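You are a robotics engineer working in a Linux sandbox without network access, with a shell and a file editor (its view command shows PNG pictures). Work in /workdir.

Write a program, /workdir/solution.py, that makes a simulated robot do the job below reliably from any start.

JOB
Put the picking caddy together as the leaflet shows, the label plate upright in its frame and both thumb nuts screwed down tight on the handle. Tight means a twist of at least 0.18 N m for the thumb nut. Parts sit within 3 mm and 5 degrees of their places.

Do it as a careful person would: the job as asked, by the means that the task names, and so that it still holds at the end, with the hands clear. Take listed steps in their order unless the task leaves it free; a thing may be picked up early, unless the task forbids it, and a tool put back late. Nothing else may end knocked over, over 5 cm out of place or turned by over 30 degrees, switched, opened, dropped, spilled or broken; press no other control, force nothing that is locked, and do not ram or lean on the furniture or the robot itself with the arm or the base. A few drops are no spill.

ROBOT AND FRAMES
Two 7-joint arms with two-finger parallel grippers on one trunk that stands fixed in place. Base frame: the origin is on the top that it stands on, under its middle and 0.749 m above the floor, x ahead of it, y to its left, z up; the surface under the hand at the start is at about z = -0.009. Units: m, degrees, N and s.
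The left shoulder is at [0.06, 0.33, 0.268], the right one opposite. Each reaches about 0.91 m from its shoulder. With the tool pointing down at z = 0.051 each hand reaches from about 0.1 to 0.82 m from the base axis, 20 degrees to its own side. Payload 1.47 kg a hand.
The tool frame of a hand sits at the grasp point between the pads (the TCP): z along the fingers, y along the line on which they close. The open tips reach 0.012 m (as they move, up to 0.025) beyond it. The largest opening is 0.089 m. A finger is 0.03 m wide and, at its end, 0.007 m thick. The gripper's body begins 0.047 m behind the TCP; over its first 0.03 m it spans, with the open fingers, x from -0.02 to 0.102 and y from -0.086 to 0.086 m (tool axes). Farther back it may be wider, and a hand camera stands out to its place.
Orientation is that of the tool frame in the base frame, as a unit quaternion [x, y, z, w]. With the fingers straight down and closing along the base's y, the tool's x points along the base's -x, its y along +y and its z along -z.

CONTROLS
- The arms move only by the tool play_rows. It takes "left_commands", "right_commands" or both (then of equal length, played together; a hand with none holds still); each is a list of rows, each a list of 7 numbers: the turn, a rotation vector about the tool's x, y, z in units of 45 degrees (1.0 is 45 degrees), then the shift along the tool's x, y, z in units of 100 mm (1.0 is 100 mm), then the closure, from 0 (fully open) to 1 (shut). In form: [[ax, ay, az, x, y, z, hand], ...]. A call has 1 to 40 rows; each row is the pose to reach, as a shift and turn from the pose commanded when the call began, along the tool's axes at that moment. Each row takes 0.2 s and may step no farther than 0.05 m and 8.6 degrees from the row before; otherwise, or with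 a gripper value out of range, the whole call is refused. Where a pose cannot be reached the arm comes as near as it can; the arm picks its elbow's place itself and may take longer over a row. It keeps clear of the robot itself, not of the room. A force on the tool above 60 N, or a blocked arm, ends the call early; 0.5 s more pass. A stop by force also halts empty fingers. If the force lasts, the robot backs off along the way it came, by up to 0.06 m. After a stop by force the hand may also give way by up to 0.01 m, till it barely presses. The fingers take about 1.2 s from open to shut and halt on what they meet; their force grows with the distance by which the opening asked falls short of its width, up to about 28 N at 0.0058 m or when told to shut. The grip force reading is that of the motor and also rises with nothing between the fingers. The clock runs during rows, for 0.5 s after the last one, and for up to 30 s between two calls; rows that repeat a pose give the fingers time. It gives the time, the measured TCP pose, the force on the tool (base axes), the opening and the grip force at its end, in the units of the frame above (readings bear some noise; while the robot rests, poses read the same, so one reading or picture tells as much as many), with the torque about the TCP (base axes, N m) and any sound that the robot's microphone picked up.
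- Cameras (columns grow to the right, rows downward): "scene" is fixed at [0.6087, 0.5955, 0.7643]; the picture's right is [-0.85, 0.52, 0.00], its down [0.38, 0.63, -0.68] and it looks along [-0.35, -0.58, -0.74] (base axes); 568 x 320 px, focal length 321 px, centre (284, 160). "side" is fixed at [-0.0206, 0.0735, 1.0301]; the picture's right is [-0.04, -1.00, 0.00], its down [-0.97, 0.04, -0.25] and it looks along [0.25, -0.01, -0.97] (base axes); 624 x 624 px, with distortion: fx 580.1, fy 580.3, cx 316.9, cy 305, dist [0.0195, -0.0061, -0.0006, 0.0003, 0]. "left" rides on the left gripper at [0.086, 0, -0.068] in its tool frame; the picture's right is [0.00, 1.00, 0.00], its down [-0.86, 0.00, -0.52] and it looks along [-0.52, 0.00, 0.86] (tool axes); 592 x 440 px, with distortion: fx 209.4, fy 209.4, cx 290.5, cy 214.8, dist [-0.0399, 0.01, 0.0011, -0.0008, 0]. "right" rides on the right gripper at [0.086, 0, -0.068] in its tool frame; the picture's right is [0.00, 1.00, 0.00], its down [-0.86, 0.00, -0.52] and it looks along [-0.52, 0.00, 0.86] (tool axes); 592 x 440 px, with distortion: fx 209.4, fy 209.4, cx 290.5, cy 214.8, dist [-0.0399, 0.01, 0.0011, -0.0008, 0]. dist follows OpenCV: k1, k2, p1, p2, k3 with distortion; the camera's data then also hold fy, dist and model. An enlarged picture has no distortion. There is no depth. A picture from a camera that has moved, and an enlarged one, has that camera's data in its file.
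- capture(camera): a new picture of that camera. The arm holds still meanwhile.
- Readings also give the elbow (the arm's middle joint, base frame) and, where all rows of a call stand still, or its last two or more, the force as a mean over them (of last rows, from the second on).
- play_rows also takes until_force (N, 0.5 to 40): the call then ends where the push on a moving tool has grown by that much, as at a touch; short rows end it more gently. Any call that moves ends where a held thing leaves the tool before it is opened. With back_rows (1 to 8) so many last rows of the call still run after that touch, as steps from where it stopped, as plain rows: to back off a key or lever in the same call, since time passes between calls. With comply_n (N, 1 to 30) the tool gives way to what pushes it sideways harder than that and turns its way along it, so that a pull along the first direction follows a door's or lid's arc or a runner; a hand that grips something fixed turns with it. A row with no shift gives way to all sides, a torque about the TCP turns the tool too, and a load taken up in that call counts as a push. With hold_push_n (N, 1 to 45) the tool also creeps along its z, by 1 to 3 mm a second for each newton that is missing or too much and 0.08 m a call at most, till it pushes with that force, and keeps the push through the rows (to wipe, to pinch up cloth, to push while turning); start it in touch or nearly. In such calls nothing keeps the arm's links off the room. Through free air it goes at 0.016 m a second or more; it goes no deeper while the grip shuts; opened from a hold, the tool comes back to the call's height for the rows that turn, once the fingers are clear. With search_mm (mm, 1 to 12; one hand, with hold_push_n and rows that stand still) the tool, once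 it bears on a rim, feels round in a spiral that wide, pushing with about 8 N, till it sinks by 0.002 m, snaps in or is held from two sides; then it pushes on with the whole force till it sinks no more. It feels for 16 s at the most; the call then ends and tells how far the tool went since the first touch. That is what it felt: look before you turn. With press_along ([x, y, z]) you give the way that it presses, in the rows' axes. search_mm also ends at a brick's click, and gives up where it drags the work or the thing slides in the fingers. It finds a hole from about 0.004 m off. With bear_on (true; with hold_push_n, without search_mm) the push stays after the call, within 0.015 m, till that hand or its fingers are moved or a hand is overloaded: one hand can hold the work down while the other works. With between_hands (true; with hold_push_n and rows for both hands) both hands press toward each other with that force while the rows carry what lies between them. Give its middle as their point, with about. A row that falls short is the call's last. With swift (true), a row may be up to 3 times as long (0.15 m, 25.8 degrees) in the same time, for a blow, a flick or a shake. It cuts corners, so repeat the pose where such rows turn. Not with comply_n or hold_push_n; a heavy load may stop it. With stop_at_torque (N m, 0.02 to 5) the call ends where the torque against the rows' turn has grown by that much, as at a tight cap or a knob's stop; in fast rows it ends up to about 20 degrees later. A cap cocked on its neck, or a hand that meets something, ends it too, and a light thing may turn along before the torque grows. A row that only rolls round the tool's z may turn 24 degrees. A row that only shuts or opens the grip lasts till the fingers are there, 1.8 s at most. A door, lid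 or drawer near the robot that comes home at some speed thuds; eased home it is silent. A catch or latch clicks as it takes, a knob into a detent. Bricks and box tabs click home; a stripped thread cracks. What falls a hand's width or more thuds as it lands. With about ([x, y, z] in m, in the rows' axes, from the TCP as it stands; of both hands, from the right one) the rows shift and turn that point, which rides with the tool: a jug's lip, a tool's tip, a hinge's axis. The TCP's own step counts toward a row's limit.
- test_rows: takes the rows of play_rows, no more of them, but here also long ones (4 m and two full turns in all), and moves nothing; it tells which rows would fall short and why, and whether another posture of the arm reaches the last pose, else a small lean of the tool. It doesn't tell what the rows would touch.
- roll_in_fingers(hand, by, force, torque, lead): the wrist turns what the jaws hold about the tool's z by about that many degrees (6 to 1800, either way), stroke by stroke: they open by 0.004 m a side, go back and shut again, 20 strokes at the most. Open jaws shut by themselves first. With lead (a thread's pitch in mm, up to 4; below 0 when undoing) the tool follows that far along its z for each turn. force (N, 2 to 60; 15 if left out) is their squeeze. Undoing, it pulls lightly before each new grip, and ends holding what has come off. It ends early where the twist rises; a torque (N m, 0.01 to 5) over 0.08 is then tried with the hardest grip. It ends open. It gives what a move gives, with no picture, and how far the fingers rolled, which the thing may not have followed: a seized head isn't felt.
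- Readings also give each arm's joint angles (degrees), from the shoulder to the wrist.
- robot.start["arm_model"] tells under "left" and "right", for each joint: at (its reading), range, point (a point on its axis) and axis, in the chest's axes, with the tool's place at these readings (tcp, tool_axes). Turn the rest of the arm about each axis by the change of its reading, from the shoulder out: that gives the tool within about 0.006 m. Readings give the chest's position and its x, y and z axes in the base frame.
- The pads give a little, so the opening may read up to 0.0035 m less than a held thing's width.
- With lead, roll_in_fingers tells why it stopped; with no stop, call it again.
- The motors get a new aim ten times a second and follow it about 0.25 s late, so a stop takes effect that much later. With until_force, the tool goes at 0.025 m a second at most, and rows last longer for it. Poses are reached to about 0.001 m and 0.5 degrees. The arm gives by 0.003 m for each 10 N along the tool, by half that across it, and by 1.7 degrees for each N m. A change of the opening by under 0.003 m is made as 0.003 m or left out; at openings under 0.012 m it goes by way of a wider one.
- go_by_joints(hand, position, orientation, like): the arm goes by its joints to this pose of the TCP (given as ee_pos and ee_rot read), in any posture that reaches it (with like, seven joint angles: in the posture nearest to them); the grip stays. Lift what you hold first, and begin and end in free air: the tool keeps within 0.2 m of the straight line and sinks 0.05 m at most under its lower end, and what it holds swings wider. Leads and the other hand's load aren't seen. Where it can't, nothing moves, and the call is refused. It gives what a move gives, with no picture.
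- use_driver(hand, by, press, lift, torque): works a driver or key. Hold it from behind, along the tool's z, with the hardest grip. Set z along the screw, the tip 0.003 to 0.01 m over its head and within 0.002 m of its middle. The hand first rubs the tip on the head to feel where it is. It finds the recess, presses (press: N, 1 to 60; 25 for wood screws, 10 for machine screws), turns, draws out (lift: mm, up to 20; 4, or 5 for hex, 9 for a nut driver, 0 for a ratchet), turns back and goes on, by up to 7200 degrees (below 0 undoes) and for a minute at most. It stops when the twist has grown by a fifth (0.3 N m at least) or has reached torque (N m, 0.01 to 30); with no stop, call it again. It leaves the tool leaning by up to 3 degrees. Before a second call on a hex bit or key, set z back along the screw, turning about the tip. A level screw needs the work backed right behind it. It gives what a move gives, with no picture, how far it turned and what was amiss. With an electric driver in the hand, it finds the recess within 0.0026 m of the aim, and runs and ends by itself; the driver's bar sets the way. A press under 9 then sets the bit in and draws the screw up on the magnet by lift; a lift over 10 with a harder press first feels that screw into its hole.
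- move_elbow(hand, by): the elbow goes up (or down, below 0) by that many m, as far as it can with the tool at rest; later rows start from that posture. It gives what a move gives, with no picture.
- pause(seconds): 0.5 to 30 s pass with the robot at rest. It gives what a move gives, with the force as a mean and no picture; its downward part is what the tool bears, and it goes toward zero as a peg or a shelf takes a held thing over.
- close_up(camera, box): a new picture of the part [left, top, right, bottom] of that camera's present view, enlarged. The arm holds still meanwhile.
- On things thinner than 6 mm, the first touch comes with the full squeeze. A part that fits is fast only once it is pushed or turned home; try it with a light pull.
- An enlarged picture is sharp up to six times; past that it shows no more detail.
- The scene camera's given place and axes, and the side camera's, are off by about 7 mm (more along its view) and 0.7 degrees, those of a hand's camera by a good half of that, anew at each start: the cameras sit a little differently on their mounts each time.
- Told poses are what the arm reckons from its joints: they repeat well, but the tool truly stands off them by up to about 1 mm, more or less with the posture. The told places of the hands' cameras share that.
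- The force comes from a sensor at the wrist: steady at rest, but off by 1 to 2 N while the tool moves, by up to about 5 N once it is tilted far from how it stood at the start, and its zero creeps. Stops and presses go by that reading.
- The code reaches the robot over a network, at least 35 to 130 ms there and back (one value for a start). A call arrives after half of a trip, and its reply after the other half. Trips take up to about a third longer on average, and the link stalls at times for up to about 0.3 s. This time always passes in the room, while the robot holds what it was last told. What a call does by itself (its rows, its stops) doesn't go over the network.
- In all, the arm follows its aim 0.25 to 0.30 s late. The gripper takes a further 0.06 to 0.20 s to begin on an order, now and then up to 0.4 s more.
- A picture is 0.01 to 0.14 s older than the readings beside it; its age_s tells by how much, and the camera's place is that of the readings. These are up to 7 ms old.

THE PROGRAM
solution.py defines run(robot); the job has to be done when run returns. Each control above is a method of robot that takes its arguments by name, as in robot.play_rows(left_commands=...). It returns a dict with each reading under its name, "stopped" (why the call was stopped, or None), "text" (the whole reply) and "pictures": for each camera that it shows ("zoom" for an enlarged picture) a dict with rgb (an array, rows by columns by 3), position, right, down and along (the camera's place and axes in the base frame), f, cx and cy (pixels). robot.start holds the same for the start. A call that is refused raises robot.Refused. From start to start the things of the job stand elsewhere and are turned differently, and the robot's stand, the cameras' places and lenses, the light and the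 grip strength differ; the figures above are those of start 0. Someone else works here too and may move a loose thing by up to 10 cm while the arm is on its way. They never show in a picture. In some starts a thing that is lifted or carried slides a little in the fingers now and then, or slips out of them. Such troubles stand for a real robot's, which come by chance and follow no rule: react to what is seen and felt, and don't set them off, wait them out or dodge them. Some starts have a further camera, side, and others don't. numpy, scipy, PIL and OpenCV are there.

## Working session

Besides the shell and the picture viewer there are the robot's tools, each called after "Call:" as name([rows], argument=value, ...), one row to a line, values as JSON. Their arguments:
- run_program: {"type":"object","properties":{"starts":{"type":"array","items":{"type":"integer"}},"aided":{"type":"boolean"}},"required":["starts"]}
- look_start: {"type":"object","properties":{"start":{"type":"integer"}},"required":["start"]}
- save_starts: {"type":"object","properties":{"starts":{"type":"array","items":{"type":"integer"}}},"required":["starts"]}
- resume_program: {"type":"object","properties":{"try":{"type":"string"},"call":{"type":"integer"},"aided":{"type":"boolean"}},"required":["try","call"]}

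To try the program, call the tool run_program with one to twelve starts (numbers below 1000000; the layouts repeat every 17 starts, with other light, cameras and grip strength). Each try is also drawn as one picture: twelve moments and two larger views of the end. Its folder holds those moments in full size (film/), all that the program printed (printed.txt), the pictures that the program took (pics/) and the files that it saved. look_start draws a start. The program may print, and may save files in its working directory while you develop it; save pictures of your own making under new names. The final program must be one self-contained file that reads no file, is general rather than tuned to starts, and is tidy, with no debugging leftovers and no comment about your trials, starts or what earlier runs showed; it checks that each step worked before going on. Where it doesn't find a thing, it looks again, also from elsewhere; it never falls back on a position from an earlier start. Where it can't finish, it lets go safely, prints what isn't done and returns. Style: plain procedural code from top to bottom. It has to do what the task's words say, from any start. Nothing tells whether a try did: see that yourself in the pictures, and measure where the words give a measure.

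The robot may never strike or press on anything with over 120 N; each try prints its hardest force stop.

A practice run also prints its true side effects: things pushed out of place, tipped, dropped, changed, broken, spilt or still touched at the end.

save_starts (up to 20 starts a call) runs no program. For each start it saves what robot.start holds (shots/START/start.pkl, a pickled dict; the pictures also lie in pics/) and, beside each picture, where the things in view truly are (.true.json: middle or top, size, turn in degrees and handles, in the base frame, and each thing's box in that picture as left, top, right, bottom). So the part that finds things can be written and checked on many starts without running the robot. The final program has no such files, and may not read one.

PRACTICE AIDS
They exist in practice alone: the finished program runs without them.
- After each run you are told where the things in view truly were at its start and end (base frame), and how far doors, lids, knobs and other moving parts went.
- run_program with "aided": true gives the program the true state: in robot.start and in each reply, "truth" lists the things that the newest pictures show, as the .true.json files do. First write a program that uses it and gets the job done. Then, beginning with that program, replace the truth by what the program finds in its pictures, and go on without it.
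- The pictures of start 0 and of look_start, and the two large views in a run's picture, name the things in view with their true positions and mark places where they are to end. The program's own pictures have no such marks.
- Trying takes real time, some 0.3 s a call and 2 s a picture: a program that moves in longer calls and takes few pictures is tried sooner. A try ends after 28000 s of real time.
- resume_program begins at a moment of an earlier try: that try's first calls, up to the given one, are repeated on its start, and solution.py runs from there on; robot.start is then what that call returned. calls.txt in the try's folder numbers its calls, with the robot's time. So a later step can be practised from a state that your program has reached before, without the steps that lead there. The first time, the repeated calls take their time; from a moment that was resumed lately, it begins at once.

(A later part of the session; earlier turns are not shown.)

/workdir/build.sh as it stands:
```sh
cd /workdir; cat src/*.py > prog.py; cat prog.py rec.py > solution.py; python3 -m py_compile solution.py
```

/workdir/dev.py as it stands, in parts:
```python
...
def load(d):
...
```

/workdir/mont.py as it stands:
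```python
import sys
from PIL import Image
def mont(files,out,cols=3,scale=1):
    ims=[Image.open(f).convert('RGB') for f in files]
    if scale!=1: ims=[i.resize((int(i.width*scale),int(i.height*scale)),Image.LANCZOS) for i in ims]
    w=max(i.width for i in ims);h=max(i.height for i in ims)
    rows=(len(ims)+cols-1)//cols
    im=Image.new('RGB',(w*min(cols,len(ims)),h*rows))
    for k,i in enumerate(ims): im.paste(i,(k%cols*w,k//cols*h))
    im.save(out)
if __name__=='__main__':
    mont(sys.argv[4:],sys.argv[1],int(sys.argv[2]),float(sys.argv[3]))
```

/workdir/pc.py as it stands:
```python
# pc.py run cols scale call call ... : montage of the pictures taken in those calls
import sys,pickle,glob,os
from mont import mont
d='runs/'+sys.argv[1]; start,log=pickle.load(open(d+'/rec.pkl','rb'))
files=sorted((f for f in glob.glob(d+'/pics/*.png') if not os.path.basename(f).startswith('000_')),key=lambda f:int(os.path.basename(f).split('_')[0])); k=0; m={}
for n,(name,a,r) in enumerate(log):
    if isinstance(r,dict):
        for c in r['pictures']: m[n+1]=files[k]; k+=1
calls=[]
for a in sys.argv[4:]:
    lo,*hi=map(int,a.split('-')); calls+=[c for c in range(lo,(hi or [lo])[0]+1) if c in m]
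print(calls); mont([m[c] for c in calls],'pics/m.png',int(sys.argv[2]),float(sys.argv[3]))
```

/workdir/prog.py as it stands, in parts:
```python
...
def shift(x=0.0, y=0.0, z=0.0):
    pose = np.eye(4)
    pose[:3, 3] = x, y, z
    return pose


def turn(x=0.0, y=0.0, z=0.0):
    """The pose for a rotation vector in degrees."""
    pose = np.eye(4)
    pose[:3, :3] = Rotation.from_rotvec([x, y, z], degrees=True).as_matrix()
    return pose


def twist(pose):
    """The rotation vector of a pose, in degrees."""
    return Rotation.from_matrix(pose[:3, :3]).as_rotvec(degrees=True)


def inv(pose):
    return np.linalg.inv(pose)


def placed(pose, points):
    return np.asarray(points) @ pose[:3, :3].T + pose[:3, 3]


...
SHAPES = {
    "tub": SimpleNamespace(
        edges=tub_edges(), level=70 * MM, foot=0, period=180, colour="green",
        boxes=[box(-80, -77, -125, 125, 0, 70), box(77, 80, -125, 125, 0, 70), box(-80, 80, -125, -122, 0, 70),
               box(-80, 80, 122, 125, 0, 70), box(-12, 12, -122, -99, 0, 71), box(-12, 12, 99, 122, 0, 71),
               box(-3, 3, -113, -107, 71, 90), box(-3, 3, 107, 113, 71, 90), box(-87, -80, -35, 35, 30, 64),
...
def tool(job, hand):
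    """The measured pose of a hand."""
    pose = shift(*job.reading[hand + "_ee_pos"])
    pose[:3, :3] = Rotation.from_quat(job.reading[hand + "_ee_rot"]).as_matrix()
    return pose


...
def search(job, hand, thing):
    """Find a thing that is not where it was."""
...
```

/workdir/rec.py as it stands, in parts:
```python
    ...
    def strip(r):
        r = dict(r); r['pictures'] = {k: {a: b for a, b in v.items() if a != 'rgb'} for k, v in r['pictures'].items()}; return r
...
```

Call:
run_program(starts=[0,1,2,3,4,5,6,7,9,11,12,15], aided=true)

```text
start 0: the program ran to its end; ended at 639 s after 248 calls; force stops 0; side effects: none; picture: runs/011_start0/film.png
truly, at the start (base frame, m): long partition middle [0.381, -0.175, 0.029], turned -88.0 degrees; short divider middle [0.314, 0.442, 0.028], turned 2.0 degrees; short divider middle [0.316, 0.392, 0.028], turned 2.0 degrees; short divider middle [0.318, 0.343, 0.028], turned 2.0 degrees; short divider middle [0.321, 0.293, 0.028], turned 2.0 degrees; label plate middle [0.208, 0.343, 0.021], turned -88.0 degrees; carry handle middle [0.149, -0.164, 0.023], turned -161.0 degrees; thumb nut middle [0.281, -0.274, -0.001], turned -33.0 degrees; thumb nut middle [0.516, -0.152, -0.001], turned -4.0 degrees; leaflet middle [0.565, 0.199, 0.123], turned -72.0 degrees; caddy tub middle [0.265, 0.095, 0.036], turned -88.0 degrees
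truly, at the end (base frame, m): long partition middle [0.269, 0.096, 0.028], turned -88.0 degrees; short divider middle [0.306, 0.14, 0.027], turned 2.0 degrees; short divider middle [0.228, 0.136, 0.027], turned 3.0 degrees; short divider middle [0.232, 0.053, 0.027], turned 3.0 degrees; short divider middle [0.31, 0.056, 0.027], turned 2.0 degrees; label plate middle [0.187, 0.093, 0.05], turned 93.0 degrees; carry handle middle [0.27, 0.093, 0.104], turned -88.0 degrees; thumb nut middle [0.246, 0.162, 0.008], turned 115.0 degrees; thumb nut middle [0.273, -0.014, 0.078], turned -7.0 degrees
[245]   refit nut 1 [0.27 0.45 1.31] [-0.    0.5  -0.06] 0.12 0.0

start 1: the program ran to its end; ended at 342 s after 260 calls; force stops 0; side effects: none; picture: runs/011_start1/film.png
truly, at the start (base frame, m): long partition middle [0.375, -0.181, 0.029], turned -89.0 degrees; short divider middle [0.321, 0.438, 0.028], turned 1.0 degrees; short divider middle [0.322, 0.388, 0.028], turned 1.0 degrees; short divider middle [0.323, 0.338, 0.028], turned 1.0 degrees; short divider middle [0.324, 0.288, 0.028], turned 1.0 degrees; label plate middle [0.213, 0.34, 0.021], turned -89.0 degrees; carry handle middle [0.27, -0.206, 0.023], turned -83.0 degrees; thumb nut middle [0.13, 0.018, -0.001], turned 30.0 degrees; thumb nut middle [0.095, -0.193, -0.001], turned 72.0 degrees; leaflet middle [0.5, 0.15, 0.123], turned -89.0 degrees; caddy tub middle [0.265, 0.091, 0.036], turned -89.0 degrees
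truly, at the end (base frame, m): long partition middle [0.286, 0.092, 0.03], turned -75.0 degrees; short divider middle [0.303, 0.137, 0.056], turned -2.0 degrees; short divider middle [0.21, 0.174, 0.026], turned 70.0 degrees; short divider middle [0.222, 0.094, 0.013], turned 87.0 degrees; short divider middle [0.308, 0.097, 0.034], turned 3.0 degrees; label plate middle [0.186, 0.09, 0.05], turned 91.0 degrees; carry handle middle [0.263, 0.087, 0.11], turned -87.0 degrees; thumb nut middle [0.13, 0.018, -0.001], turned 30.0 degrees; thumb nut middle [0.095, -0.193, -0.001], turned 72.0 degrees
[257] GIVE UP nut the arm did not get there

start 2: the program ran to its end; ended at 615 s after 273 calls; force stops 0; side effects: none; picture: runs/011_start2/film.png
truly, at the start (base frame, m): long partition middle [0.406, 0.0, 0.029], turned -96.0 degrees; short divider middle [0.431, 0.621, 0.028], turned -6.0 degrees; short divider middle [0.425, 0.571, 0.028], turned -6.0 degrees; short divider middle [0.42, 0.522, 0.028], turned -6.0 degrees; short divider middle [0.415, 0.472, 0.028], turned -6.0 degrees; label plate middle [0.311, 0.538, 0.021], turned -96.0 degrees; carry handle middle [0.195, -0.114, 0.023], turned 21.0 degrees; thumb nut middle [0.488, 0.043, -0.001], turned 23.0 degrees; thumb nut middle [0.583, 0.007, -0.001], turned -76.0 degrees; caddy tub middle [0.331, 0.285, 0.036], turned -96.0 degrees; leaflet middle [0.614, 0.359, 0.124], turned -98.0 degrees
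truly, at the end (base frame, m): long partition middle [0.334, 0.285, 0.028], turned -96.0 degrees; short divider middle [0.377, 0.322, 0.027], turned -6.0 degrees; short divider middle [0.29, 0.247, 0.027], turned -6.0 degrees; short divider middle [0.299, 0.331, 0.027], turned -6.0 degrees; short divider middle [0.369, 0.239, 0.027], turned -6.0 degrees; label plate middle [0.303, 0.371, -0.004], turned -164.0 degrees; carry handle middle [0.335, 0.285, 0.095], turned -96.0 degrees; thumb nut middle [0.323, 0.175, 0.077], turned -124.0 degrees; thumb nut middle [0.346, 0.394, 0.083], turned 85.0 degrees
[270] GIVE UP nut it is nowhere to be seen

start 3: the program ran to its end; ended at 526 s after 258 calls; force stops 0; side effects: caddy nut2 is still touched; picture: runs/011_start3/film.png
truly, at the start (base frame, m): long partition middle [0.372, -0.123, 0.031], turned -93.0 degrees; short divider middle [0.364, 0.498, 0.03], turned -3.0 degrees; short divider middle [0.361, 0.448, 0.03], turned -3.0 degrees; short divider middle [0.359, 0.398, 0.03], turned -3.0 degrees; short divider middle [0.356, 0.348, 0.03], turned -3.0 degrees; label plate middle [0.249, 0.409, 0.023], turned -93.0 degrees; carry handle middle [0.192, -0.012, 0.025], turned 170.0 degrees; thumb nut middle [0.423, 0.195, 0.001], turned 19.0 degrees; thumb nut middle [0.127, -0.205, 0.001], turned -101.0 degrees; leaflet middle [0.599, 0.186, 0.125], turned -106.0 degrees; caddy tub middle [0.283, 0.157, 0.038], turned -93.0 degrees
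truly, at the end (base frame, m): long partition middle [0.285, 0.157, 0.03], turned -93.0 degrees; short divider middle [0.247, 0.201, 0.029], turned -3.0 degrees; short divider middle [0.326, 0.197, 0.029], turned -3.0 degrees; short divider middle [0.244, 0.117, 0.029], turned -3.0 degrees; short divider middle [0.323, 0.113, 0.029], turned -3.0 degrees; label plate middle [0.202, 0.161, 0.052], turned 87.0 degrees; carry handle middle [0.285, 0.156, 0.097], turned 87.0 degrees; thumb nut middle [0.28, 0.047, 0.079], turned 161.0 degrees; thumb nut middle [0.127, -0.205, 0.155], turned -101.0 degrees; caddy tub middle [0.282, 0.157, 0.038], turned -93.0 degrees
Refused: row 1 steps farther than a row can; nothing moved CRASH

start 4: the program ran to its end; ended at 706 s after 253 calls; force stops 0; side effects: none; picture: runs/011_start4/film.png
truly, at the start (base frame, m): long partition middle [0.333, -0.226, 0.033], turned -96.0 degrees; short divider middle [0.358, 0.395, 0.031], turned -6.0 degrees; short divider middle [0.353, 0.345, 0.031], turned -6.0 degrees; short divider middle [0.348, 0.296, 0.031], turned -6.0 degrees; short divider middle [0.342, 0.246, 0.031], turned -6.0 degrees; label plate middle [0.239, 0.312, 0.024], turned -96.0 degrees; carry handle middle [0.043, -0.174, 0.026], turned 170.0 degrees; thumb nut middle [0.13, 0.114, 0.002], turned 0.0 degrees; thumb nut middle [0.398, -0.196, 0.002], turned 155.0 degrees; caddy tub middle [0.259, 0.059, 0.039], turned -96.0 degrees; leaflet middle [0.593, -0.036, 0.127], turned -89.0 degrees
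truly, at the end (base frame, m): long partition middle [0.263, 0.058, 0.032], turned -96.0 degrees; short divider middle [0.229, 0.104, 0.03], turned -6.0 degrees; short divider middle [0.298, 0.012, 0.03], turned -7.0 degrees; short divider middle [0.306, 0.096, 0.03], turned -6.0 degrees; short divider middle [0.219, 0.021, 0.03], turned -6.0 degrees; label plate middle [0.181, 0.067, 0.053], turned -96.0 degrees; carry handle middle [0.263, 0.058, 0.098], turned -96.0 degrees; thumb nut middle [0.275, 0.168, 0.08], turned 73.0 degrees; thumb nut middle [0.251, -0.051, 0.08], turned 123.0 degrees
[250]   refit nut 1 [-0.27 -0.61  0.46] [ 0.    0.63 -0.88] 0.42 0.92

start 5: the program ran to its end; ended at 584 s after 289 calls; force stops 0; side effects: none; picture: runs/011_start5/film.png
truly, at the start (base frame, m): long partition middle [0.404, -0.186, 0.034], turned -87.0 degrees; short divider middle [0.334, 0.432, 0.033], turned 3.0 degrees; short divider middle [0.337, 0.382, 0.033], turned 3.0 degrees; short divider middle [0.339, 0.332, 0.033], turned 3.0 degrees; short divider middle [0.342, 0.282, 0.033], turned 3.0 degrees; label plate middle [0.229, 0.332, 0.026], turned -87.0 degrees; carry handle middle [0.308, -0.246, 0.028], turned -72.0 degrees; thumb nut middle [0.099, -0.229, 0.004], turned 19.0 degrees; thumb nut middle [0.145, -0.082, 0.004], turned 146.0 degrees; leaflet middle [0.609, 0.068, 0.128], turned -71.0 degrees; caddy tub middle [0.287, 0.084, 0.041], turned -87.0 degrees
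truly, at the end (base frame, m): long partition middle [0.29, 0.085, 0.033], turned -87.0 degrees; short divider middle [0.253, 0.04, 0.032], turned 3.0 degrees; short divider middle [0.249, 0.125, 0.032], turned 3.0 degrees; short divider middle [0.332, 0.045, 0.032], turned 3.0 degrees; short divider middle [0.327, 0.129, 0.032], turned 3.0 degrees; label plate middle [0.209, 0.08, 0.055], turned -87.0 degrees; carry handle middle [0.292, 0.086, 0.1], turned -87.0 degrees; thumb nut middle [0.285, 0.195, 0.088], turned -63.0 degrees; thumb nut middle [0.297, -0.025, 0.082], turned 127.0 degrees
[286]   refit nut 1 [0.46 0.61 0.89] [-0.    5.37  0.03] 0.11 0.63

start 6: the program ran to its end; ended at 583 s after 243 calls; force stops 0; side effects: none; picture: runs/011_start6/film.png
truly, at the start (base frame, m): long partition middle [0.353, -0.503, 0.029], turned -90.0 degrees; short divider middle [0.313, 0.117, 0.028], turned 0.0 degrees; short divider middle [0.313, 0.067, 0.028], turned 0.0 degrees; short divider middle [0.313, 0.017, 0.028], turned 0.0 degrees; short divider middle [0.313, -0.033, 0.028], turned 0.0 degrees; label plate middle [0.203, 0.022, 0.021], turned -90.0 degrees; carry handle middle [0.046, -0.544, 0.023], turned -128.0 degrees; thumb nut middle [0.394, -0.233, -0.001], turned 80.0 degrees; thumb nut middle [0.262, -0.474, -0.001], turned 30.0 degrees; leaflet middle [0.57, -0.165, 0.123], turned -77.0 degrees; caddy tub middle [0.249, -0.228, 0.036], turned -90.0 degrees
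truly, at the end (base frame, m): long partition middle [0.253, -0.229, 0.028], turned -90.0 degrees; short divider middle [0.293, -0.271, 0.027], turned 0.0 degrees; short divider middle [0.214, -0.271, 0.027], turned 1.0 degrees; short divider middle [0.213, -0.187, 0.027], turned 1.0 degrees; short divider middle [0.293, -0.187, 0.027], turned 0.0 degrees; label plate middle [0.171, -0.23, 0.05], turned -90.0 degrees; carry handle middle [0.252, -0.229, 0.095], turned -90.0 degrees; thumb nut middle [0.252, -0.119, 0.077], turned 121.0 degrees; thumb nut middle [0.253, -0.339, 0.081], turned 82.0 degrees
[240]   refit nut 1 [-0.37  0.53 -0.04] [ 0.   -1.91  0.09] 0.4 0.92

start 7: the program ran to its end; ended at 606 s after 277 calls; force stops 0; side effects: none; picture: runs/011_start7/film.png
truly, at the start (base frame, m): long partition middle [0.352, -0.106, 0.034], turned -94.0 degrees; short divider middle [0.357, 0.515, 0.033], turned -4.0 degrees; short divider middle [0.353, 0.465, 0.033], turned -4.0 degrees; short divider middle [0.35, 0.415, 0.033], turned -4.0 degrees; short divider middle [0.346, 0.365, 0.033], turned -4.0 degrees; label plate middle [0.24, 0.428, 0.026], turned -94.0 degrees; carry handle middle [0.165, -0.21, 0.028], turned 150.0 degrees; thumb nut middle [0.316, -0.013, 0.004], turned -92.0 degrees; thumb nut middle [0.146, -0.038, 0.004], turned -170.0 degrees; leaflet middle [0.572, 0.146, 0.128], turned -98.0 degrees
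truly, at the end (base frame, m): long partition middle [0.271, 0.176, 0.033], turned -94.0 degrees; short divider middle [0.229, 0.137, 0.032], turned -4.0 degrees; short divider middle [0.235, 0.221, 0.032], turned -3.0 degrees; short divider middle [0.313, 0.216, 0.032], turned -4.0 degrees; short divider middle [0.308, 0.131, 0.032], turned -4.0 degrees; label plate middle [0.19, 0.181, 0.055], turned 86.0 degrees; carry handle middle [0.272, 0.177, 0.1], turned -94.0 degrees; thumb nut middle [0.265, 0.066, 0.082], turned 115.0 degrees; thumb nut middle [0.337, 0.241, 0.013], turned 92.0 degrees
[274]   refit nut 1 [ 0.44 -0.27  0.17] [ 0.    0.21 -0.33] 0.12 0.08

start 9: the program ran to its end; ended at 595 s after 409 calls; force stops 0; side effects: none; picture: runs/011_start9/film.png
truly, at the start (base frame, m): long partition middle [0.355, -0.365, 0.035], turned -97.0 degrees; short divider middle [0.387, 0.255, 0.033], turned -7.0 degrees; short divider middle [0.381, 0.205, 0.033], turned -7.0 degrees; short divider middle [0.375, 0.156, 0.033], turned -7.0 degrees; short divider middle [0.37, 0.106, 0.033], turned -7.0 degrees; label plate middle [0.267, 0.173, 0.026], turned -97.0 degrees; carry handle middle [0.468, -0.438, 0.028], turned -100.0 degrees; thumb nut middle [0.118, -0.266, 0.004], turned -7.0 degrees; thumb nut middle [0.293, -0.315, 0.004], turned 172.0 degrees; leaflet middle [0.63, -0.074, 0.129], turned -107.0 degrees; caddy tub middle [0.284, -0.08, 0.041], turned -97.0 degrees
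truly, at the end (base frame, m): long partition middle [0.287, -0.082, 0.034], turned -97.0 degrees; short divider middle [0.252, -0.036, 0.032], turned -7.0 degrees; short divider middle [0.244, -0.118, 0.032], turned -7.0 degrees; short divider middle [0.331, -0.044, 0.032], turned -7.0 degrees; short divider middle [0.321, -0.128, 0.032], turned -7.0 degrees; label plate middle [0.206, -0.073, 0.061], turned 15.0 degrees; carry handle middle [0.31, -0.083, 0.098], turned -84.0 degrees; thumb nut middle [0.118, -0.266, 0.004], turned -7.0 degrees; thumb nut middle [0.299, -0.184, 0.072], turned -39.0 degrees
[406]   search [0.4 0.1 0.5]

start 11: the program ran to its end; ended at 451 s after 276 calls; force stops 0; side effects: none; picture: runs/011_start11/film.png
truly, at the start (base frame, m): long partition middle [0.37, -0.293, 0.035], turned -94.0 degrees; short divider middle [0.375, 0.328, 0.034], turned -4.0 degrees; short divider middle [0.371, 0.278, 0.034], turned -4.0 degrees; short divider middle [0.368, 0.229, 0.034], turned -4.0 degrees; short divider middle [0.364, 0.179, 0.034], turned -4.0 degrees; label plate middle [0.259, 0.241, 0.027], turned -94.0 degrees; carry handle middle [0.187, -0.312, 0.029], turned -82.0 degrees; thumb nut middle [0.127, -0.021, 0.005], turned -97.0 degrees; thumb nut middle [0.526, -0.231, 0.005], turned 143.0 degrees; caddy tub middle [0.287, -0.011, 0.042], turned -94.0 degrees; leaflet middle [0.626, 0.022, 0.13], turned -89.0 degrees
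truly, at the end (base frame, m): long partition middle [0.415, -0.204, 0.011], turned -106.0 degrees; short divider middle [0.255, 0.034, 0.033], turned -4.0 degrees; short divider middle [0.334, 0.028, 0.033], turned -4.0 degrees; short divider middle [0.326, -0.055, 0.033], turned -4.0 degrees; short divider middle [0.249, -0.05, 0.033], turned -4.0 degrees; label plate middle [0.208, -0.004, 0.056], turned -94.0 degrees; carry handle middle [0.24, -0.013, 0.084], turned 89.0 degrees; thumb nut middle [0.127, -0.021, 0.005], turned -97.0 degrees; thumb nut middle [0.295, 0.055, 0.009], turned 139.0 degrees
[273]   refit nut 1 [ 0.08  0.19 -1.59] [-0.    0.24  0.08] 0.13 0.58

start 12: the program ran to its end; ended at 565 s after 238 calls; force stops 0; side effects: none; picture: runs/011_start12/film.png
truly, at the start (base frame, m): long partition middle [0.416, -0.54, 0.033], turned -84.0 degrees; short divider middle [0.316, 0.073, 0.031], turned 6.0 degrees; short divider middle [0.321, 0.023, 0.031], turned 6.0 degrees; short divider middle [0.325, -0.026, 0.031], turned 6.0 degrees; short divider middle [0.33, -0.076, 0.031], turned 6.0 degrees; label plate middle [0.215, -0.032, 0.024], turned -84.0 degrees; carry handle middle [0.179, -0.569, 0.026], turned 115.0 degrees; thumb nut middle [0.468, -0.448, 0.002], turned -85.0 degrees; thumb nut middle [0.376, -0.6, 0.002], turned -138.0 degrees; leaflet middle [0.621, -0.283, 0.127], turned -75.0 degrees; caddy tub middle [0.286, -0.276, 0.039], turned -84.0 degrees
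truly, at the end (base frame, m): long partition middle [0.289, -0.275, 0.032], turned -84.0 degrees; short divider middle [0.332, -0.313, 0.03], turned 6.0 degrees; short divider middle [0.323, -0.229, 0.03], turned 6.0 degrees; short divider middle [0.254, -0.322, 0.03], turned 6.0 degrees; short divider middle [0.245, -0.238, 0.03], turned 6.0 degrees; label plate middle [0.208, -0.284, 0.053], turned -84.0 degrees; carry handle middle [0.289, -0.275, 0.098], turned -84.0 degrees; thumb nut middle [0.301, -0.385, 0.08], turned 21.0 degrees; thumb nut middle [0.256, -0.025, 0.002], turned -21.0 degrees
[235]   refit nut 1 [ 0.07  1.35 -3.79] [-0.    3.07 -0.15] 0.16 0.0

start 15: the program ran to its end; ended at 631 s after 278 calls; force stops 0; side effects: none; picture: runs/011_start15/film.png
truly, at the start (base frame, m): long partition middle [0.378, -0.083, 0.032], turned -85.0 degrees; short divider middle [0.283, 0.531, 0.031], turned 5.0 degrees; short divider middle [0.288, 0.481, 0.031], turned 5.0 degrees; short divider middle [0.292, 0.431, 0.031], turned 5.0 degrees; short divider middle [0.296, 0.381, 0.031], turned 5.0 degrees; label plate middle [0.182, 0.426, 0.024], turned -85.0 degrees; carry handle middle [0.109, -0.12, 0.026], turned -83.0 degrees; thumb nut middle [0.116, 0.093, 0.002], turned 46.0 degrees; thumb nut middle [0.304, -0.044, 0.002], turned 77.0 degrees; leaflet middle [0.553, 0.154, 0.126], turned -81.0 degrees; caddy tub middle [0.25, 0.181, 0.039], turned -85.0 degrees
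truly, at the end (base frame, m): long partition middle [0.254, 0.183, 0.031], turned -84.0 degrees; short divider middle [0.211, 0.221, 0.03], turned 6.0 degrees; short divider middle [0.289, 0.228, 0.03], turned 5.0 degrees; short divider middle [0.219, 0.137, 0.03], turned 6.0 degrees; short divider middle [0.297, 0.145, 0.03], turned 5.0 degrees; label plate middle [0.172, 0.174, 0.053], turned 95.0 degrees; carry handle middle [0.273, 0.184, 0.098], turned -83.0 degrees; thumb nut middle [0.243, 0.292, 0.08], turned -56.0 degrees; thumb nut middle [0.292, 0.129, 0.006], turned -159.0 degrees
[275]   refit nut 1 [ 0.2  -1.24  1.08] [ 0.    0.24 -0.04] 0.41 0.92
```

```bash
cd /workdir && for s in 0 1 2 3 4 5 6 7 9 11 12 15; do echo "== $s"; grep -E "SETBACK|GIVE|left the tool|truth|search" runs/011_start$s/log.txt | cut -c1-210 | sed 's/short divider/d/g; s/stopped in//; s/; the commanded pose.*one//' | head -22; done
```

```text
== 0
== 1
[55]    play  row 15 (right hand): the held thing left the tool; the commanded pose is now th 5.3 0.1 [0.1, -0.2, -0.3] 0.0 []
[55] SETBACK partition the arm did not get there [0.2679 0.0929 0.1604]
[65]   truth [('long partition', [0.279, 0.09, 0.031], -74.0, 75)]
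[65] GIVE UP partition it is nowhere to be seen
[189] SETBACK nut no hand can take it [0.2683 0.0909 0.1949]
[192] GIVE UP nut there is no free way
[253] SETBACK nut no hand can take it [0.2683 0.0909 0.1947]
[257] GIVE UP nut the arm did not get there
== 2
[150]    play  row 22 (left hand): the held thing left the tool; the commanded pose is now the 0.9 0.4 [0.3, 0.5, -0.7] 0.0 []
[150] SETBACK label the arm did not get there [0.299  0.3636 0.1825]
[160]   truth [('label plate', [0.304, 0.37, -0.004], -163.0, 90)]
[160]   search [  -5.  -116.6  -26.7]
[160] SETBACK label no hand can take it [0.331  0.66   0.3203]
[170]   truth [('label plate', [0.304, 0.37, -0.004], -163.0, 90)]
[170] GIVE UP label it is nowhere to be seen
[197] SETBACK nut it is not where it was [0.486  0.0438 0.0524]
[207]   truth [('thumb nut', [0.582, 0.057, -0.001], 19.0, 0), ('thumb nut', [0.583, 0.007, -0.001], -76.0, 0)]
[207]   search [ 90.9 -30.   -0. ]
[237]    play  row 14 (left hand): the held thing left the tool; the commanded pose is now the 292.2 13.1 [0.0, -0.2, -0.4] 0.0 ['heard: thud']
[237] SETBACK nut the arm did not get there [0.5468 0.1802 0.2615]
[247]   truth [('thumb nut', [0.323, 0.175, 0.077], -124.0, 0), ('thumb nut', [0.571, 0.128, -0.001], -82.0, 0)]
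[247]   search [ 16.8 121.5   0.7]
[260] SETBACK nut the tub is not in sight [0.3542 0.4062 0.141 ]
[270]   truth [('thumb nut', [0.323, 0.175, 0.077], -124.0, 0), ('thumb nut', [0.346, 0.394, 0.083], 85.0, 0)]
[270] GIVE UP nut it is nowhere to be seen
== 3
== 4
== 5
== 6
== 7
== 9
[195] SETBACK nut it is not where it was [ 0.2982 -0.3142  0.0615]
[205]   truth [('thumb nut', [0.118, -0.266, 0.004], -7.0, 0), ('thumb nut', [0.251, -0.378, 0.004], 173.0, 0)]
[205]   search [-70.8 -25.4   0.3]
[269] SETBACK nut no hand can take it [ 0.1897 -0.6871  0.3199]
[280]   truth [('thumb nut', [0.118, -0.266, 0.004], -7.0, 0), ('thumb nut', [0.299, -0.184, 0.072], -39.0, 2)]
[280]   search [ 0.7 -1.5  0. ]
[311] SETBACK nut no hand can take it [ 0.1907 -0.6863  0.3206]
[322]   truth [('thumb nut', [0.118, -0.266, 0.004], -7.0, 0), ('thumb nut', [0.299, -0.184, 0.072], -39.0, 2)]
[322]   search [-0.1  0.1 -0.2]
[353] SETBACK nut no hand can take it [ 0.1907 -0.6864  0.3202]
[364]   truth [('thumb nut', [0.118, -0.266, 0.004], -7.0, 0), ('thumb nut', [0.299, -0.184, 0.072], -39.0, 2)]
[364]   search [-0.1 -0.2  0.1]
[395] SETBACK nut no hand can take it [ 0.1895 -0.6868  0.3207]
[406]   truth [('thumb nut', [0.118, -0.266, 0.004], -7.0, 0), ('thumb nut', [0.299, -0.184, 0.072], -39.0, 2)]
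[406]   search [0.4 0.1 0.5]
== 11
[55]    play  row 10 (right hand): the held thing left the tool; the commanded pose is now th 130.3 0.3 [0.1, 0.0, 0.4] 0.0 ['heard: thud']
[55] SETBACK partition the arm did not get there [ 0.3536 -0.122   0.1876]
[65]   truth [('long partition', [0.415, -0.204, 0.011], -106.0, 90)]
[65] GIVE UP partition it is nowhere to be seen
[248] SETBACK nut it is not where it was [ 0.1334 -0.0216  0.061 ]
[255] GIVE UP nut there is no free way
== 12
== 15
```

```bash
cd /workdir && cat > tab.py <<'E'
import sys,re,glob
for d in sorted(glob.glob('runs/%s_*'%sys.argv[1]),key=lambda d:int(d.split('start')[1])):
    print('==',d); row=''
    for l in open(d+'/log.txt'):
        l=re.sub(r' +',' ',l.strip()).replace('[ ','[').replace(' ]',']')
        if ' plan ' in l:
            if row and re.search(sys.argv[2],row): print(row)
            p=l.split(); row='%s %s %s %s'%(p[0],p[2][:4],p[3][0],p[4]); n=0
        elif 'spy off' in l:
            n+=1
            m=re.search(r'off (\[.*?\]) tilt (\d+) in tub (\[.*?\])',l)
            if n==1: row+=' hand%s t%s'%m.groups()[:2]
            elif n==2: row+=' tub%s t%s'%(m.group(3),m.group(2))
            else: row+=' z'+m.group(3).split()[-1][:-1]
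        elif ' down ' in l: row+=' down '+re.search(r'down \[(.*?)\]',l).group(1).split()[-1]
        elif 'refit tub' in l: row+=' T'+re.search(r'\d (\[.*?\])',l).group(1)
        elif ' roll ' in l: row+=' R'+re.search(r'rolled: ([-\d]+)',l).group(1)+('!' if 'stopped' in l else '')
    if re.search(sys.argv[2],row): print(row)
E
python3 tab.py 011 "part|hand |nut" | sed 's/runs.011_//'
```

```text
== start0
[49] part r 0.0 hand[-1.2 0.5 -0.3] t0 T[0.02 -0.87 -0.19] down -0.5 tub[0.4 -1. 37.6] t0
[181] hand l 0.4 hand[0.8 0.4 -0.8] t0 T[-0.08 -0.41 -0.87] down -14.2 tub[-0.3 -1.9 119.8] t3
[203] nut r 1.0 hand[-0.4 0.6 0.5] t0 T[-1.6 1.2 2.06] down -12.1 tub[0.1 -111.1 97.8] t0 R1080 z90.8 R711! z88.8
[225] nut r 1.3 hand[0.5 0.3 0.7] t0 T[0.35 -3.01 -0.98] down -20.9 tub[0.8 111.1 106.7] t1 R1060 z106.7 R540! z20.7
== start1
[49] part r 0.0
[171] hand l 0.0 hand[0.2 -0.1 -0.3] t0 T[0.1 0.12 -0.67] down -23.7 tub[0.1 -1.1 127.9] t1
== start2
[51] part l 0.4 hand[-0.5 -0.1 0.3] t0 T[0.45 -1.09 -1.15] down -1. tub[0.7 0.3 37.2] t0
[174] hand l 0.3 hand[-0.9 0. 0.4] t0 T[0.09 -0.34 -0.16] down -0.3 tub[0.7 0.3 104.2] t0
[195] nut l 0.7
[209] nut l 0.7 hand[-0. 0. 0.9] t0 T[0.02 0.47 0.37] down -11.5 tub[1.2 -109.7 95.9] t0 R1010 z88.9 R950 z86.9 R322! z85.9
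[232] nut l 0.7
[251] nut l 3.8 hand[-0.6 -0.5 2.3] t0 T[-0.18 1.73 -0.26]
== start3
[48] part r 0.0 hand[-0.2 0.2 0.] t0 T[-0.07 -0.72 0.] down -0.2 tub[-0.3 0.6 37.9] t0
[167] hand l 0.0 hand[-0.1 0. -0.5] t0 T[-0.29 -0.43 -1.41] down -13.3 tub[0.8 -0. 119.3] t3
[186] nut l 0.7 hand[0.2 -0.1 -0.1] t0 T[-0.78 0.37 1.73] down -11.3 tub[0.6 -110.5 97.6] t0 R990 z90.6 R900 z88.6 R362! z87.6
[252] nut l 4.1
== start4
[49] part r 0.0 hand[-0.5 0. -0.2] t0 T[-0.19 -0.04 -1.13] down -0.3 tub[0.4 0.6 38.5] t0
[181] hand l 2.8 hand[0.7 0.5 0.4] t0 T[0.05 0.28 -0.02] down -0.7 tub[0.1 -0.7 104.] t0
[201] nut l 0.9 hand[-0.6 0.5 0.2] t0 T[-0.09 0.03 0.14] down -6.3 tub[-0.4 -110.4 91.8] t0 R1040 z88.8 R900 z86.8 R207! z85.8
[228] nut r 1.5 hand[0.1 -0. -1.4] t0 T[-0.13 -0.26 -0.48] down -4.9 tub[0.5 110.2 92.3] t0 R1080 z89.3 R920 z87.3 R140! z86.3
== start5
[49] part r 0.0 hand[-0.3 -0.4 0.5] t0 T[0.46 -0.27 -1.7] down -1.5 tub[-0.1 0.8 38.6] t0
[174] hand l 0.2 hand[0.9 -0. -0.1] t0 T[-0.45 -0.1 0.19] down -0.4 tub[1. -0.9 104.7] t0
[194] nut l 1.0 hand[0.3 -0.2 -1.7] t0 T[0.01 0.42 0.12] down -4.3 tub[0. -110.3 92.6] t0 R1040 z89.6 R910 z86.6 R221! z86.6
[267] nut r 7.2 hand[-0.5 0.2 0.6] t0 T[-1.74 0.44 -0.68] down -6.6 tub[1.1 110.5 93.3] t0 R43! z93.3
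== start6
[50] part r 2.1 hand[-0.6 -0.4 4.1] t0 T[0.3 0.36 -1.75] down -5.6 tub[0.5 -0.5 38.5] t0
[181] hand r 5.6 hand[0.4 0.6 -0.9] t1 T[-0.32 0.22 -0.48] down -1.6 tub[0.6 0.2 106.5] t0
[201] nut r 3.3 hand[-0.9 0.4 0.4] t0 T[0.33 -0.81 0.36] down -8.1 tub[-0.3 -109. 94.1] t0 R596! z92.1
[219] nut r 0.6 hand[-0.7 -0.3 0.2] t0 T[0.46 2.03 0.62] down -7.7 tub[0.6 109.9 93.5] t0 R1080 z90.5 R940 z87.5 R146! z87.5
== start7
[48] part r 0.0 hand[-1.3 0.1 -0.8] t0 T[0.15 -0.53 -0.34] down -0.3 tub[0.7 0.2 37.8] t0
[207] hand r 5.7 hand[-0.5 -0. -0.] t0 T[-0.17 0.87 -0.14] down -1.3 tub[-0.3 -0.2 105.6] t0
[228] nut r 0.7 hand[0.5 -0.3 -0.4] t0 T[-0.46 1.24 1.08] down -11.9 tub[0.4 -109.7 97.6] t0 R1080 z89.6 R900 z87.6 R362! z86.6
[256] nut l 2.8 hand[0.6 0.3 0.1] t0 T[0.15 -0.85 -1.19] down -13.3 tub[1.3 110.8 99.8] t0 R240! z18.8
== start9
[50] part r 0.1 hand[-0.9 -0.2 1.] t0 T[0.12 -0.26 -0.9] down -0.5 tub[0.3 -0.1 37.9] t0
[173] hand r 0.1 hand[-0.4 -0.4 -0.3] t0 T[-0.18 0.01 -1.34] down -11.2 tub[1.1 1.2 116.3] t4
[193] nut r 2.1
[207] nut r 3.2 hand[0.4 0.4 1.3] t0 T[-1.42 2.24 0.59] down -20.6 tub[0.5 -110.1 106.7] t1 R150! z77.7
== start11
[49] part r 0.0
[226] hand r 8.8 hand[-2.2 -0.8 0.9] t3 T[-1.18 -2. -0.51] down -14.9 tub[-0.6 -2.8 124.5] t0
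[246] nut r 4.6
[257] nut r 1.0 hand[0.4 -0.4 -0.4] t0 T[1.56 -3.1 -0.61] down -20.3 tub[0.4 110.9 107.1] t0 R360! z15.1
== start12
[50] part r 1.7 hand[-1. 0.2 4.9] t0 T[-0.18 0.24 -0.43] down -5.4 tub[0.5 -1.1 38.1] t0
[175] hand r 1.1 hand[0.1 0.1 -0.] t0 T[-0.22 0.74 -1.13] down -2.2 tub[0.6 -0.5 106.3] t0
[197] nut r 1.4 hand[-0.2 0.4 0.] t0 T[-0.07 0.29 0.39] down -12.6 tub[-0. -110.2 98.9] t0 R1050 z91.9 R900 z88.9 R363! z87.9
[218] nut r 0.6 hand[-0. 0. 0.2] t0 T[0.11 2.24 1.91] down -12.5 tub[0. 110.7 98.] t0 R240! z8.
== start15
[48] part r 0.0 hand[0.6 0.4 -1.2] t0 T[-0.33 -2.14 0.53] down 0.7 tub[0.2 1.7 38.1] t0
[188] hand r 7.1 hand[-0.8 -0. -1.7] t1 T[0.55 0.07 -0.27] down -17.7 tub[-0.4 1.5 123.1] t0
[208] nut r 0.7 hand[2.2 -0.5 -1.2] t0 T[-0.02 -2.07 -0.06] down -17.8 tub[1.7 -108.1 105.2] t0 R700! z13.2
[252] nut l 4.8 hand[1.3 0.4 -1.6] t0 T[-0.1 1.5 -0.88] down -6.2 tub[0.1 109.5 94.1] t0 R1030 z91.1 R900 z88.1 R231! z88.1
```

```bash
cd /workdir && for a in "6 201 217" "7 256 275" "12 218 236"; do set -- $a; echo "== $1"; awk -v a=$2 -v b=$3 '{n=substr($1,2)+0} n>=a&&n<=b' runs/011_start$1/log.txt | grep -E "plan|roll|at \[|down" | cut -c1-330; done; grep -h "reach" runs/011_start{1,3,5,9}/log.txt | sed -E 's/.*reach (left|right) [0-9]+ .*\(row [0-9]+: ([^;]*);.*/\1 \2/' | sort | uniq -c | sort -rn | head -12; python3 tab.py 011 "divi|labe" | grep -v == | awk '{for(i=1;i<=NF;i++) if($i=="down") printf "%s:%s ", substr($2,1,1), $(i+1)}'
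```

```text
== 6
[201]  plan nut right 3.3 [  0.25 -34.51   0.02 219.95  -1.42  14.93] [  0.2   -3.35   0.1  160.91   5.73  13.86]
[212]   down [-1.8 -0.7 -8.1] [-0.9, -0.2, 1.0] [0.08, -0.08, -0.02]
[214]   roll ['clock: 399.5', 'left_joint angles: [-38.0, -22.5, -26.3, 121.4, -9.8, 78.8, 9.5]', 'right_joint angles: [-37.5, -39.1, 32.5, 164.2, 23.6, 67.3, 24.3]', 'fingers rolled: 596.0', 'strokes: 5', 'stopped: the grip shut on nothing']
[214]   at [ -1.   -3.9 -17. ] [-0.3  0.4 27.9]
== 7
[256]  plan nut left 2.8 [  0.38 -76.44   0.03 199.83  12.53   8.25] [  0.23  -9.95   0.1  208.1   -4.67  14.25]
[268]   down [ -2.9   0.4 -13.3] [-0.2, 1.0, 0.7] [-0.07, -0.01, 0.06]
[270]   roll ['clock: 595.1', 'left_joint angles: [35.5, -31.4, -32.1, 161.0, -10.3, 60.2, -26.4]', 'right_joint angles: [-36.1, -22.3, -27.9, 120.9, -10.4, 79.0, 9.6]', 'fingers rolled: 240.0', 'strokes: 2', 'stopped: the grip shut on nothing']
[270]   at [ -3.7   0.7 -10.4] [ 0.   0.  60.2]
== 12
[218]  plan nut right 0.6 [  0.42 -40.54   0.02 147.26  -0.     0.  ] [  0.27  36.66   0.1  216.44   0.    -0.  ]
[229]   down [  0.6   0.4 -12.5] [-0.1, -0.5, 0.9] [0.06, -0.02, 0.0]
[231]   roll ['clock: 554.0', 'left_joint angles: [-43.7, -21.0, -21.8, 121.0, -7.6, 78.7, 7.2]', 'right_joint angles: [15.9, -30.0, 23.7, 164.0, 16.3, 45.1, 11.9]', 'fingers rolled: 240.0', 'strokes: 2', 'stopped: the grip shut on nothing']
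[231]   at [ 0.6 -0.2 -9.1] [-0.1 -0.2 60.1]
    161 left the arm would meet the other arm
     26 right the arm would meet the robot's body
      9 left joint 7 at its end (1 is at the shoulder)
      3 right the arm would meet the other arm
      3 right joint 2, 7 at its end (1 is at the shoulder)
      2 right joint 1 at its end (1 is at the shoulder)
      2 left joint 2, 4 at its end (1 is at the shoulder)
      1 right the arm is stretched
      1 right joint 1, 7 at its end (1 is at the shoulder)
d:-0.8 d:-0.9 d:-1.5 d:-1.5 l:-2.7 d:-66. d:-55.2 d:-29.2 d:-33.1 l:0.1 d:-1. d:-0.7 d:-1.5 d:-0.8 d:-0.4 d:-0.2 d:-0.5 d:-0.3 l:-0.7 d:-0.6 d:-0.2 d:-0.8 d:-4.4 l:-0.5 d:-4.5 d:-5.8 d:-6.2 d:-5.1 l:-1. d:-1.8 d:-0.4 d:0.2 d:-3.8 l:-7.1 d:-0.8 d:-0.3 d:-0.9 d:-0.5 l:-0.5 d:-1. d:-1. d:-0.8 d:-1.3 l:-37.8 d:-3.8 d:-0.7 d:-5.1 d:-0.5 l:-1.4 d:-0.4 d:-0.2 d:-0.1 d:-0.1 l:-1.3 d:-0.3 d:0.4 d:-0.2 d:0.3 l:-25.5 
```

```bash
cd /workdir && python3 - <<'E'
import pickle,pprint
s=pickle.load(open('shots/0/start.pkl','rb'))
print(s['arm_model']['left']); print(s['arm_model']['right'])
E
python3 pc.py 011_start12 4 0.6 224-236
```

```text
{'at': [71.91, -27.46, -43.66, 127.61, -19.42, 73.99, -142.7], 'range': [[-175.0, 175.0], [-116.0, 118.0], [-175.0, 175.0], [-3.0, 181.0], [-175.0, 175.0], [-95.0, 178.0], [-175.0, 175.0]], 'point': [[0.06, 0.33, 0.0], [0.06, 0.33, 0.0], [0.018, 0.4584, 0.26], [0.063, 0.4377, 0.2775], [0.3567, 0.2468, 0.2528], [0.3567, 0.2468, 0.2528], [0.4171, 0.201, 0.1557]], 'axis': [[0.0, 0.0, -1.0], [0.9506, 0.3105, 0.0], [0.1432, -0.4384, -0.8873], [0.4975, 0.8069, -0.3184], [-0.7651, 0.5811, 0.2773], [0.6051, 0.7961, 0.0011], [0.0006, -0.0018, 1.0]], 'slides': [False, False, False, False, False, False, False], 'tcp': [0.417, 0.2013, 0.0059], 'tool_axes':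 [[-1.0, -0.0012, 0.0006], [-0.0012, 1.0, 0.0018], [-0.0006, 0.0018, -1.0]]}
{'at': [34.15, -6.28, -5.05, 118.18, -0.52, 68.1, -150.66], 'range': [[-175.0, 175.0], [-116.0, 118.0], [-175.0, 175.0], [-3.0, 181.0], [-175.0, 175.0], [-95.0, 178.0], [-175.0, 175.0]], 'point': [[0.06, -0.33, 0.0], [0.06, -0.33, 0.0], [0.0335, -0.348, 0.2913], [0.0791, -0.3226, 0.297], [0.3816, -0.1534, 0.241], [0.3816, -0.1534, 0.241], [0.4478, -0.1161, 0.144]], 'axis': [[0.0, 0.0, 1.0], [-0.5614, 0.8276, 0.0], [-0.0906, -0.0614, 0.994], [-0.4868, 0.8735, 0.0096], [0.8086, 0.4547, -0.3733], [-0.4897, 0.8719, 0.0013], [-0.0009, 0.001, -1.0]], 'slides': [False, False, False, False, False, False, False], 'tcp': [0.4477, -0.116, -0.0058], 'tool_axes': [[-1.0, 0.0003, 0.0009], [0.0003, 1.0, 0.001], [-0.0009, 0.001, -1.0]]}
[225, 226, 227, 230, 232, 235]
```

View /workdir/pics/m.png

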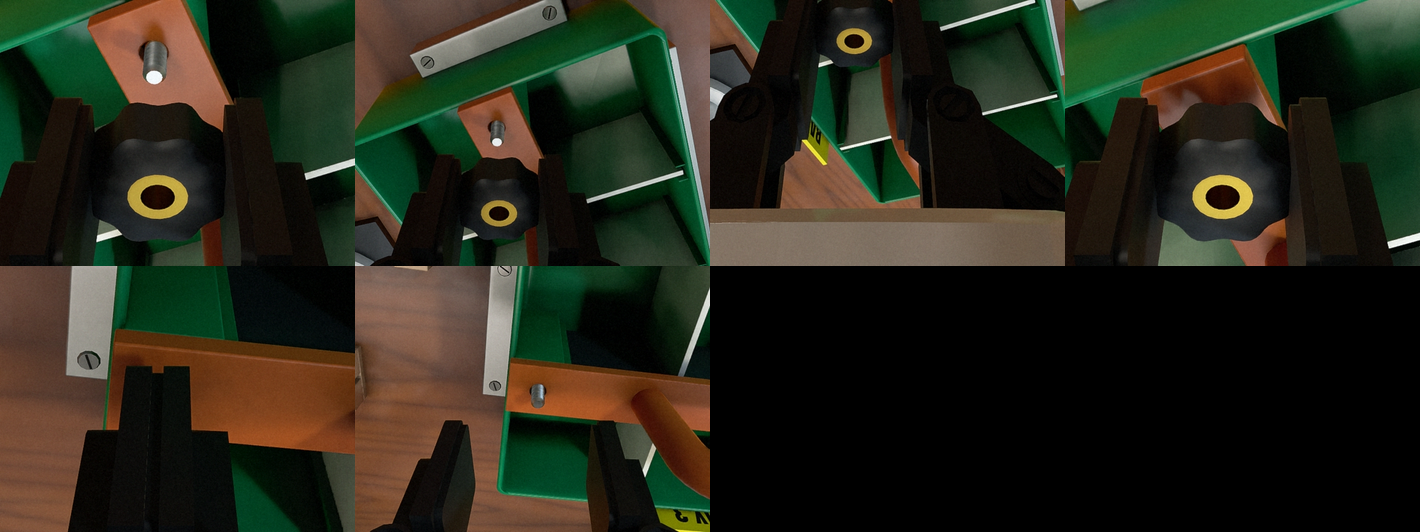

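```bash
cd /workdir && cat > t7.py <<'E'
from dev import *
np.set_printoptions(precision=2)
rows=[]
for d in sorted(glob.glob('runs/011_*')):
    N=pickle.load(open(d+'/notes.pkl','rb')); last=None; o=[]
    for n in N:
        if n[1]=='spy':
            _,_,kind,hand,t,T,ih,tub=n
            if last is None or not np.allclose(last,ih):
                e=(t['centre']-placed(T@ih,[0,0,SHAPES[kind].top/2]))*1e3
                if np.abs(e).max()>2: o.append('%s %s t%d'%(kind[:4],e.round(0),t['tilt']))
            last=ih
    print(d[9:],o)
    start,log=pickle.load(open(d+'/rec.pkl','rb')); job=SimpleNamespace(reading=start); prev=None
    for name,a,r in log:
        if isinstance(r,dict) and 'left_ee_pos' in r:
            if name=='play_rows' and prev=='play_rows' and not r['stopped'] and not job.reading['stopped']:
                h='left' if 'left_commands' in a else 'right'; row=np.array(a[h+'_commands'][-1])
                S=shift(*row[3:6]/10)@turn(*row[:3]*45); e=inv(tool(job,h)@S)@tool(SimpleNamespace(reading=r),h)
                rows.append(np.r_[np.linalg.norm(row[3:6])*100,e[:3,3]*1e3,twist(e)])
            job.reading=r; prev=name
rows=np.array(rows)
for lo,hi in ((0,.01),(.01,25),(25,40),(40,80),(80,200),(200,900)):
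    k=(rows[:,0]>=lo)&(rows[:,0]<hi); print(lo,hi,k.sum(),1.48*np.median(np.abs(rows[k,1:]),0))
E
python3 t7.py; grep -A12 "plan label" runs/011_start{9,15}/log.txt | cut -c25-200 | grep -E "plan|spy|refit|down"; sed -n 56,75p runs/011_start4/calls.txt | tr '\n' ';'
```

```text
start0 []
start1 ['divi [-0. -0. -7.] t0', 'divi [ 0. -0. -4.] t0', 'divi [ 0. -0. -6.] t0']
start11 ['divi [-0.  0. -3.] t0', 'divi [-0.  0. -4.] t0', 'hand [-1. -2.  1.] t3']
start12 ['part [ 0. -1. -5.] t0']
start15 ['nut [0. 2. 1.] t0']
start2 []
start3 []
start4 ['divi [ 0.  0. -5.] t0']
start5 ['divi [ 0.  0. -6.] t0', 'divi [ 0. -0. -6.] t0', 'divi [ 1. -0. -4.] t0']
start6 ['part [-0. -1. -4.] t0', 'divi [ 0.  0. -5.] t0', 'labe [-1. -0. -5.] t0']
start7 []
start9 []
0 0.01 175 [0.01 0.   0.15 0.   0.   0.  ]
0.01 25 189 [0.33 0.37 0.42 0.05 0.05 0.09]
25 40 72 [0.52 0.44 0.42 0.03 0.04 0.1 ]
40 80 213 [0.45 0.43 0.39 0.04 0.04 0.05]
80 200 254 [0.48 0.45 0.56 0.18 0.16 0.17]
200 900 333 [0.84 0.6  0.71 0.17 0.17 0.17]
[153]  plan label right 1.3 [  0.55  67.61   0.06 198.17  -0.    -0.  ] [  0.3   60.68   0.09 202.75   0.    -0.  ]
[156]   refit label 1 [-0.75  0.25 -0.17] [ 0.   -0.   -2.33] 0.79 0.93
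[160]   spy off [-0.6  0.3  1.3] tilt 0 in tub [-83.3  -1.1 117.3] [0.088, 0.139] 0.0028
[164]   refit tub 4 [ 1.03  0.5  -0.68] [-0.    0.   -0.07] 0.68 0.92
[166]   down [  1.    0.1 -37.8] [0.4, 0.2, 0.0] [-0.04, 0.07, 0.01]
[167]   spy off [-0.5  0.1  0.9] tilt 0 in tub [-82.6   0.5  95.9] [0.066, 0.116] 0.0028
[170]   refit label 1 [ 0.   -0.09  2.3 ] [-0.    0.67 -0.51] 0.36 0.93
[173]  plan handle right 0.1 [  0.42 -14.79   0.06 275.15   0.    -0.  ] [  0.34  47.5    0.13 215.86  -0.    -0.  ]
[176]   refit handle 2 [-0.66  0.2  -0.66] [ 0.   -0.   -0.03] 0.54 0.93
:[157]  plan label left 7.3 [  0.16  40.4    0.06 238.16 -14.83  -2.23] [  0.2  -54.97   0.09 150.37  14.93   1.41]
-[159]   refit label 1 [-1.11  0.47 -0.03] [-0.   -0.   -3.21] 0.63 0.88
-[164]   spy off [ 0.2  0.9 -1.4] tilt 0 in tub [-84.    0.6 120.6] [0.088, 0.138] 0.0029
-[168]   refit tub 4 [-0.73  0.14  0.77] [-0.    0.    0.71] 0.4 0.88
-[170]   down [ -7.1  -0.8 -25.5] [-0.1, 0.4, 0.9] [-0.06, 0.01, 0.0]
-[171]   spy off [ 0.4  0.3 -1.5] tilt 0 in tub [-82.5  -0.6  86.9] [0.055, 0.105] 0.0029
-[174]   refit label 1 [-0.16 -1.    0.02] [ 0.   -0.59 -0.8 ] 0.42 0.07
56 139.2 s close_up;57 139.2 s close_up;58 139.3 s close_up;59 139.4 s close_up;60 139.4 s close_up;61 140.5 s play_rows;62 145.5 s play_rows;63 146.7 s play_rows;64 148.8 s play_rows;65 148.9 s close_up;66 150.7 s play_rows;67 152.1 s play_rows;68 152.2 s close_up;69 152.2 s close_up;70 157.3 s play_rows;71 160.5 s play_rows;72 161.6 s move_elbow;73 164.1 s play_rows;74 164.2 s test_rows;75 168.6 s play_rows;
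```

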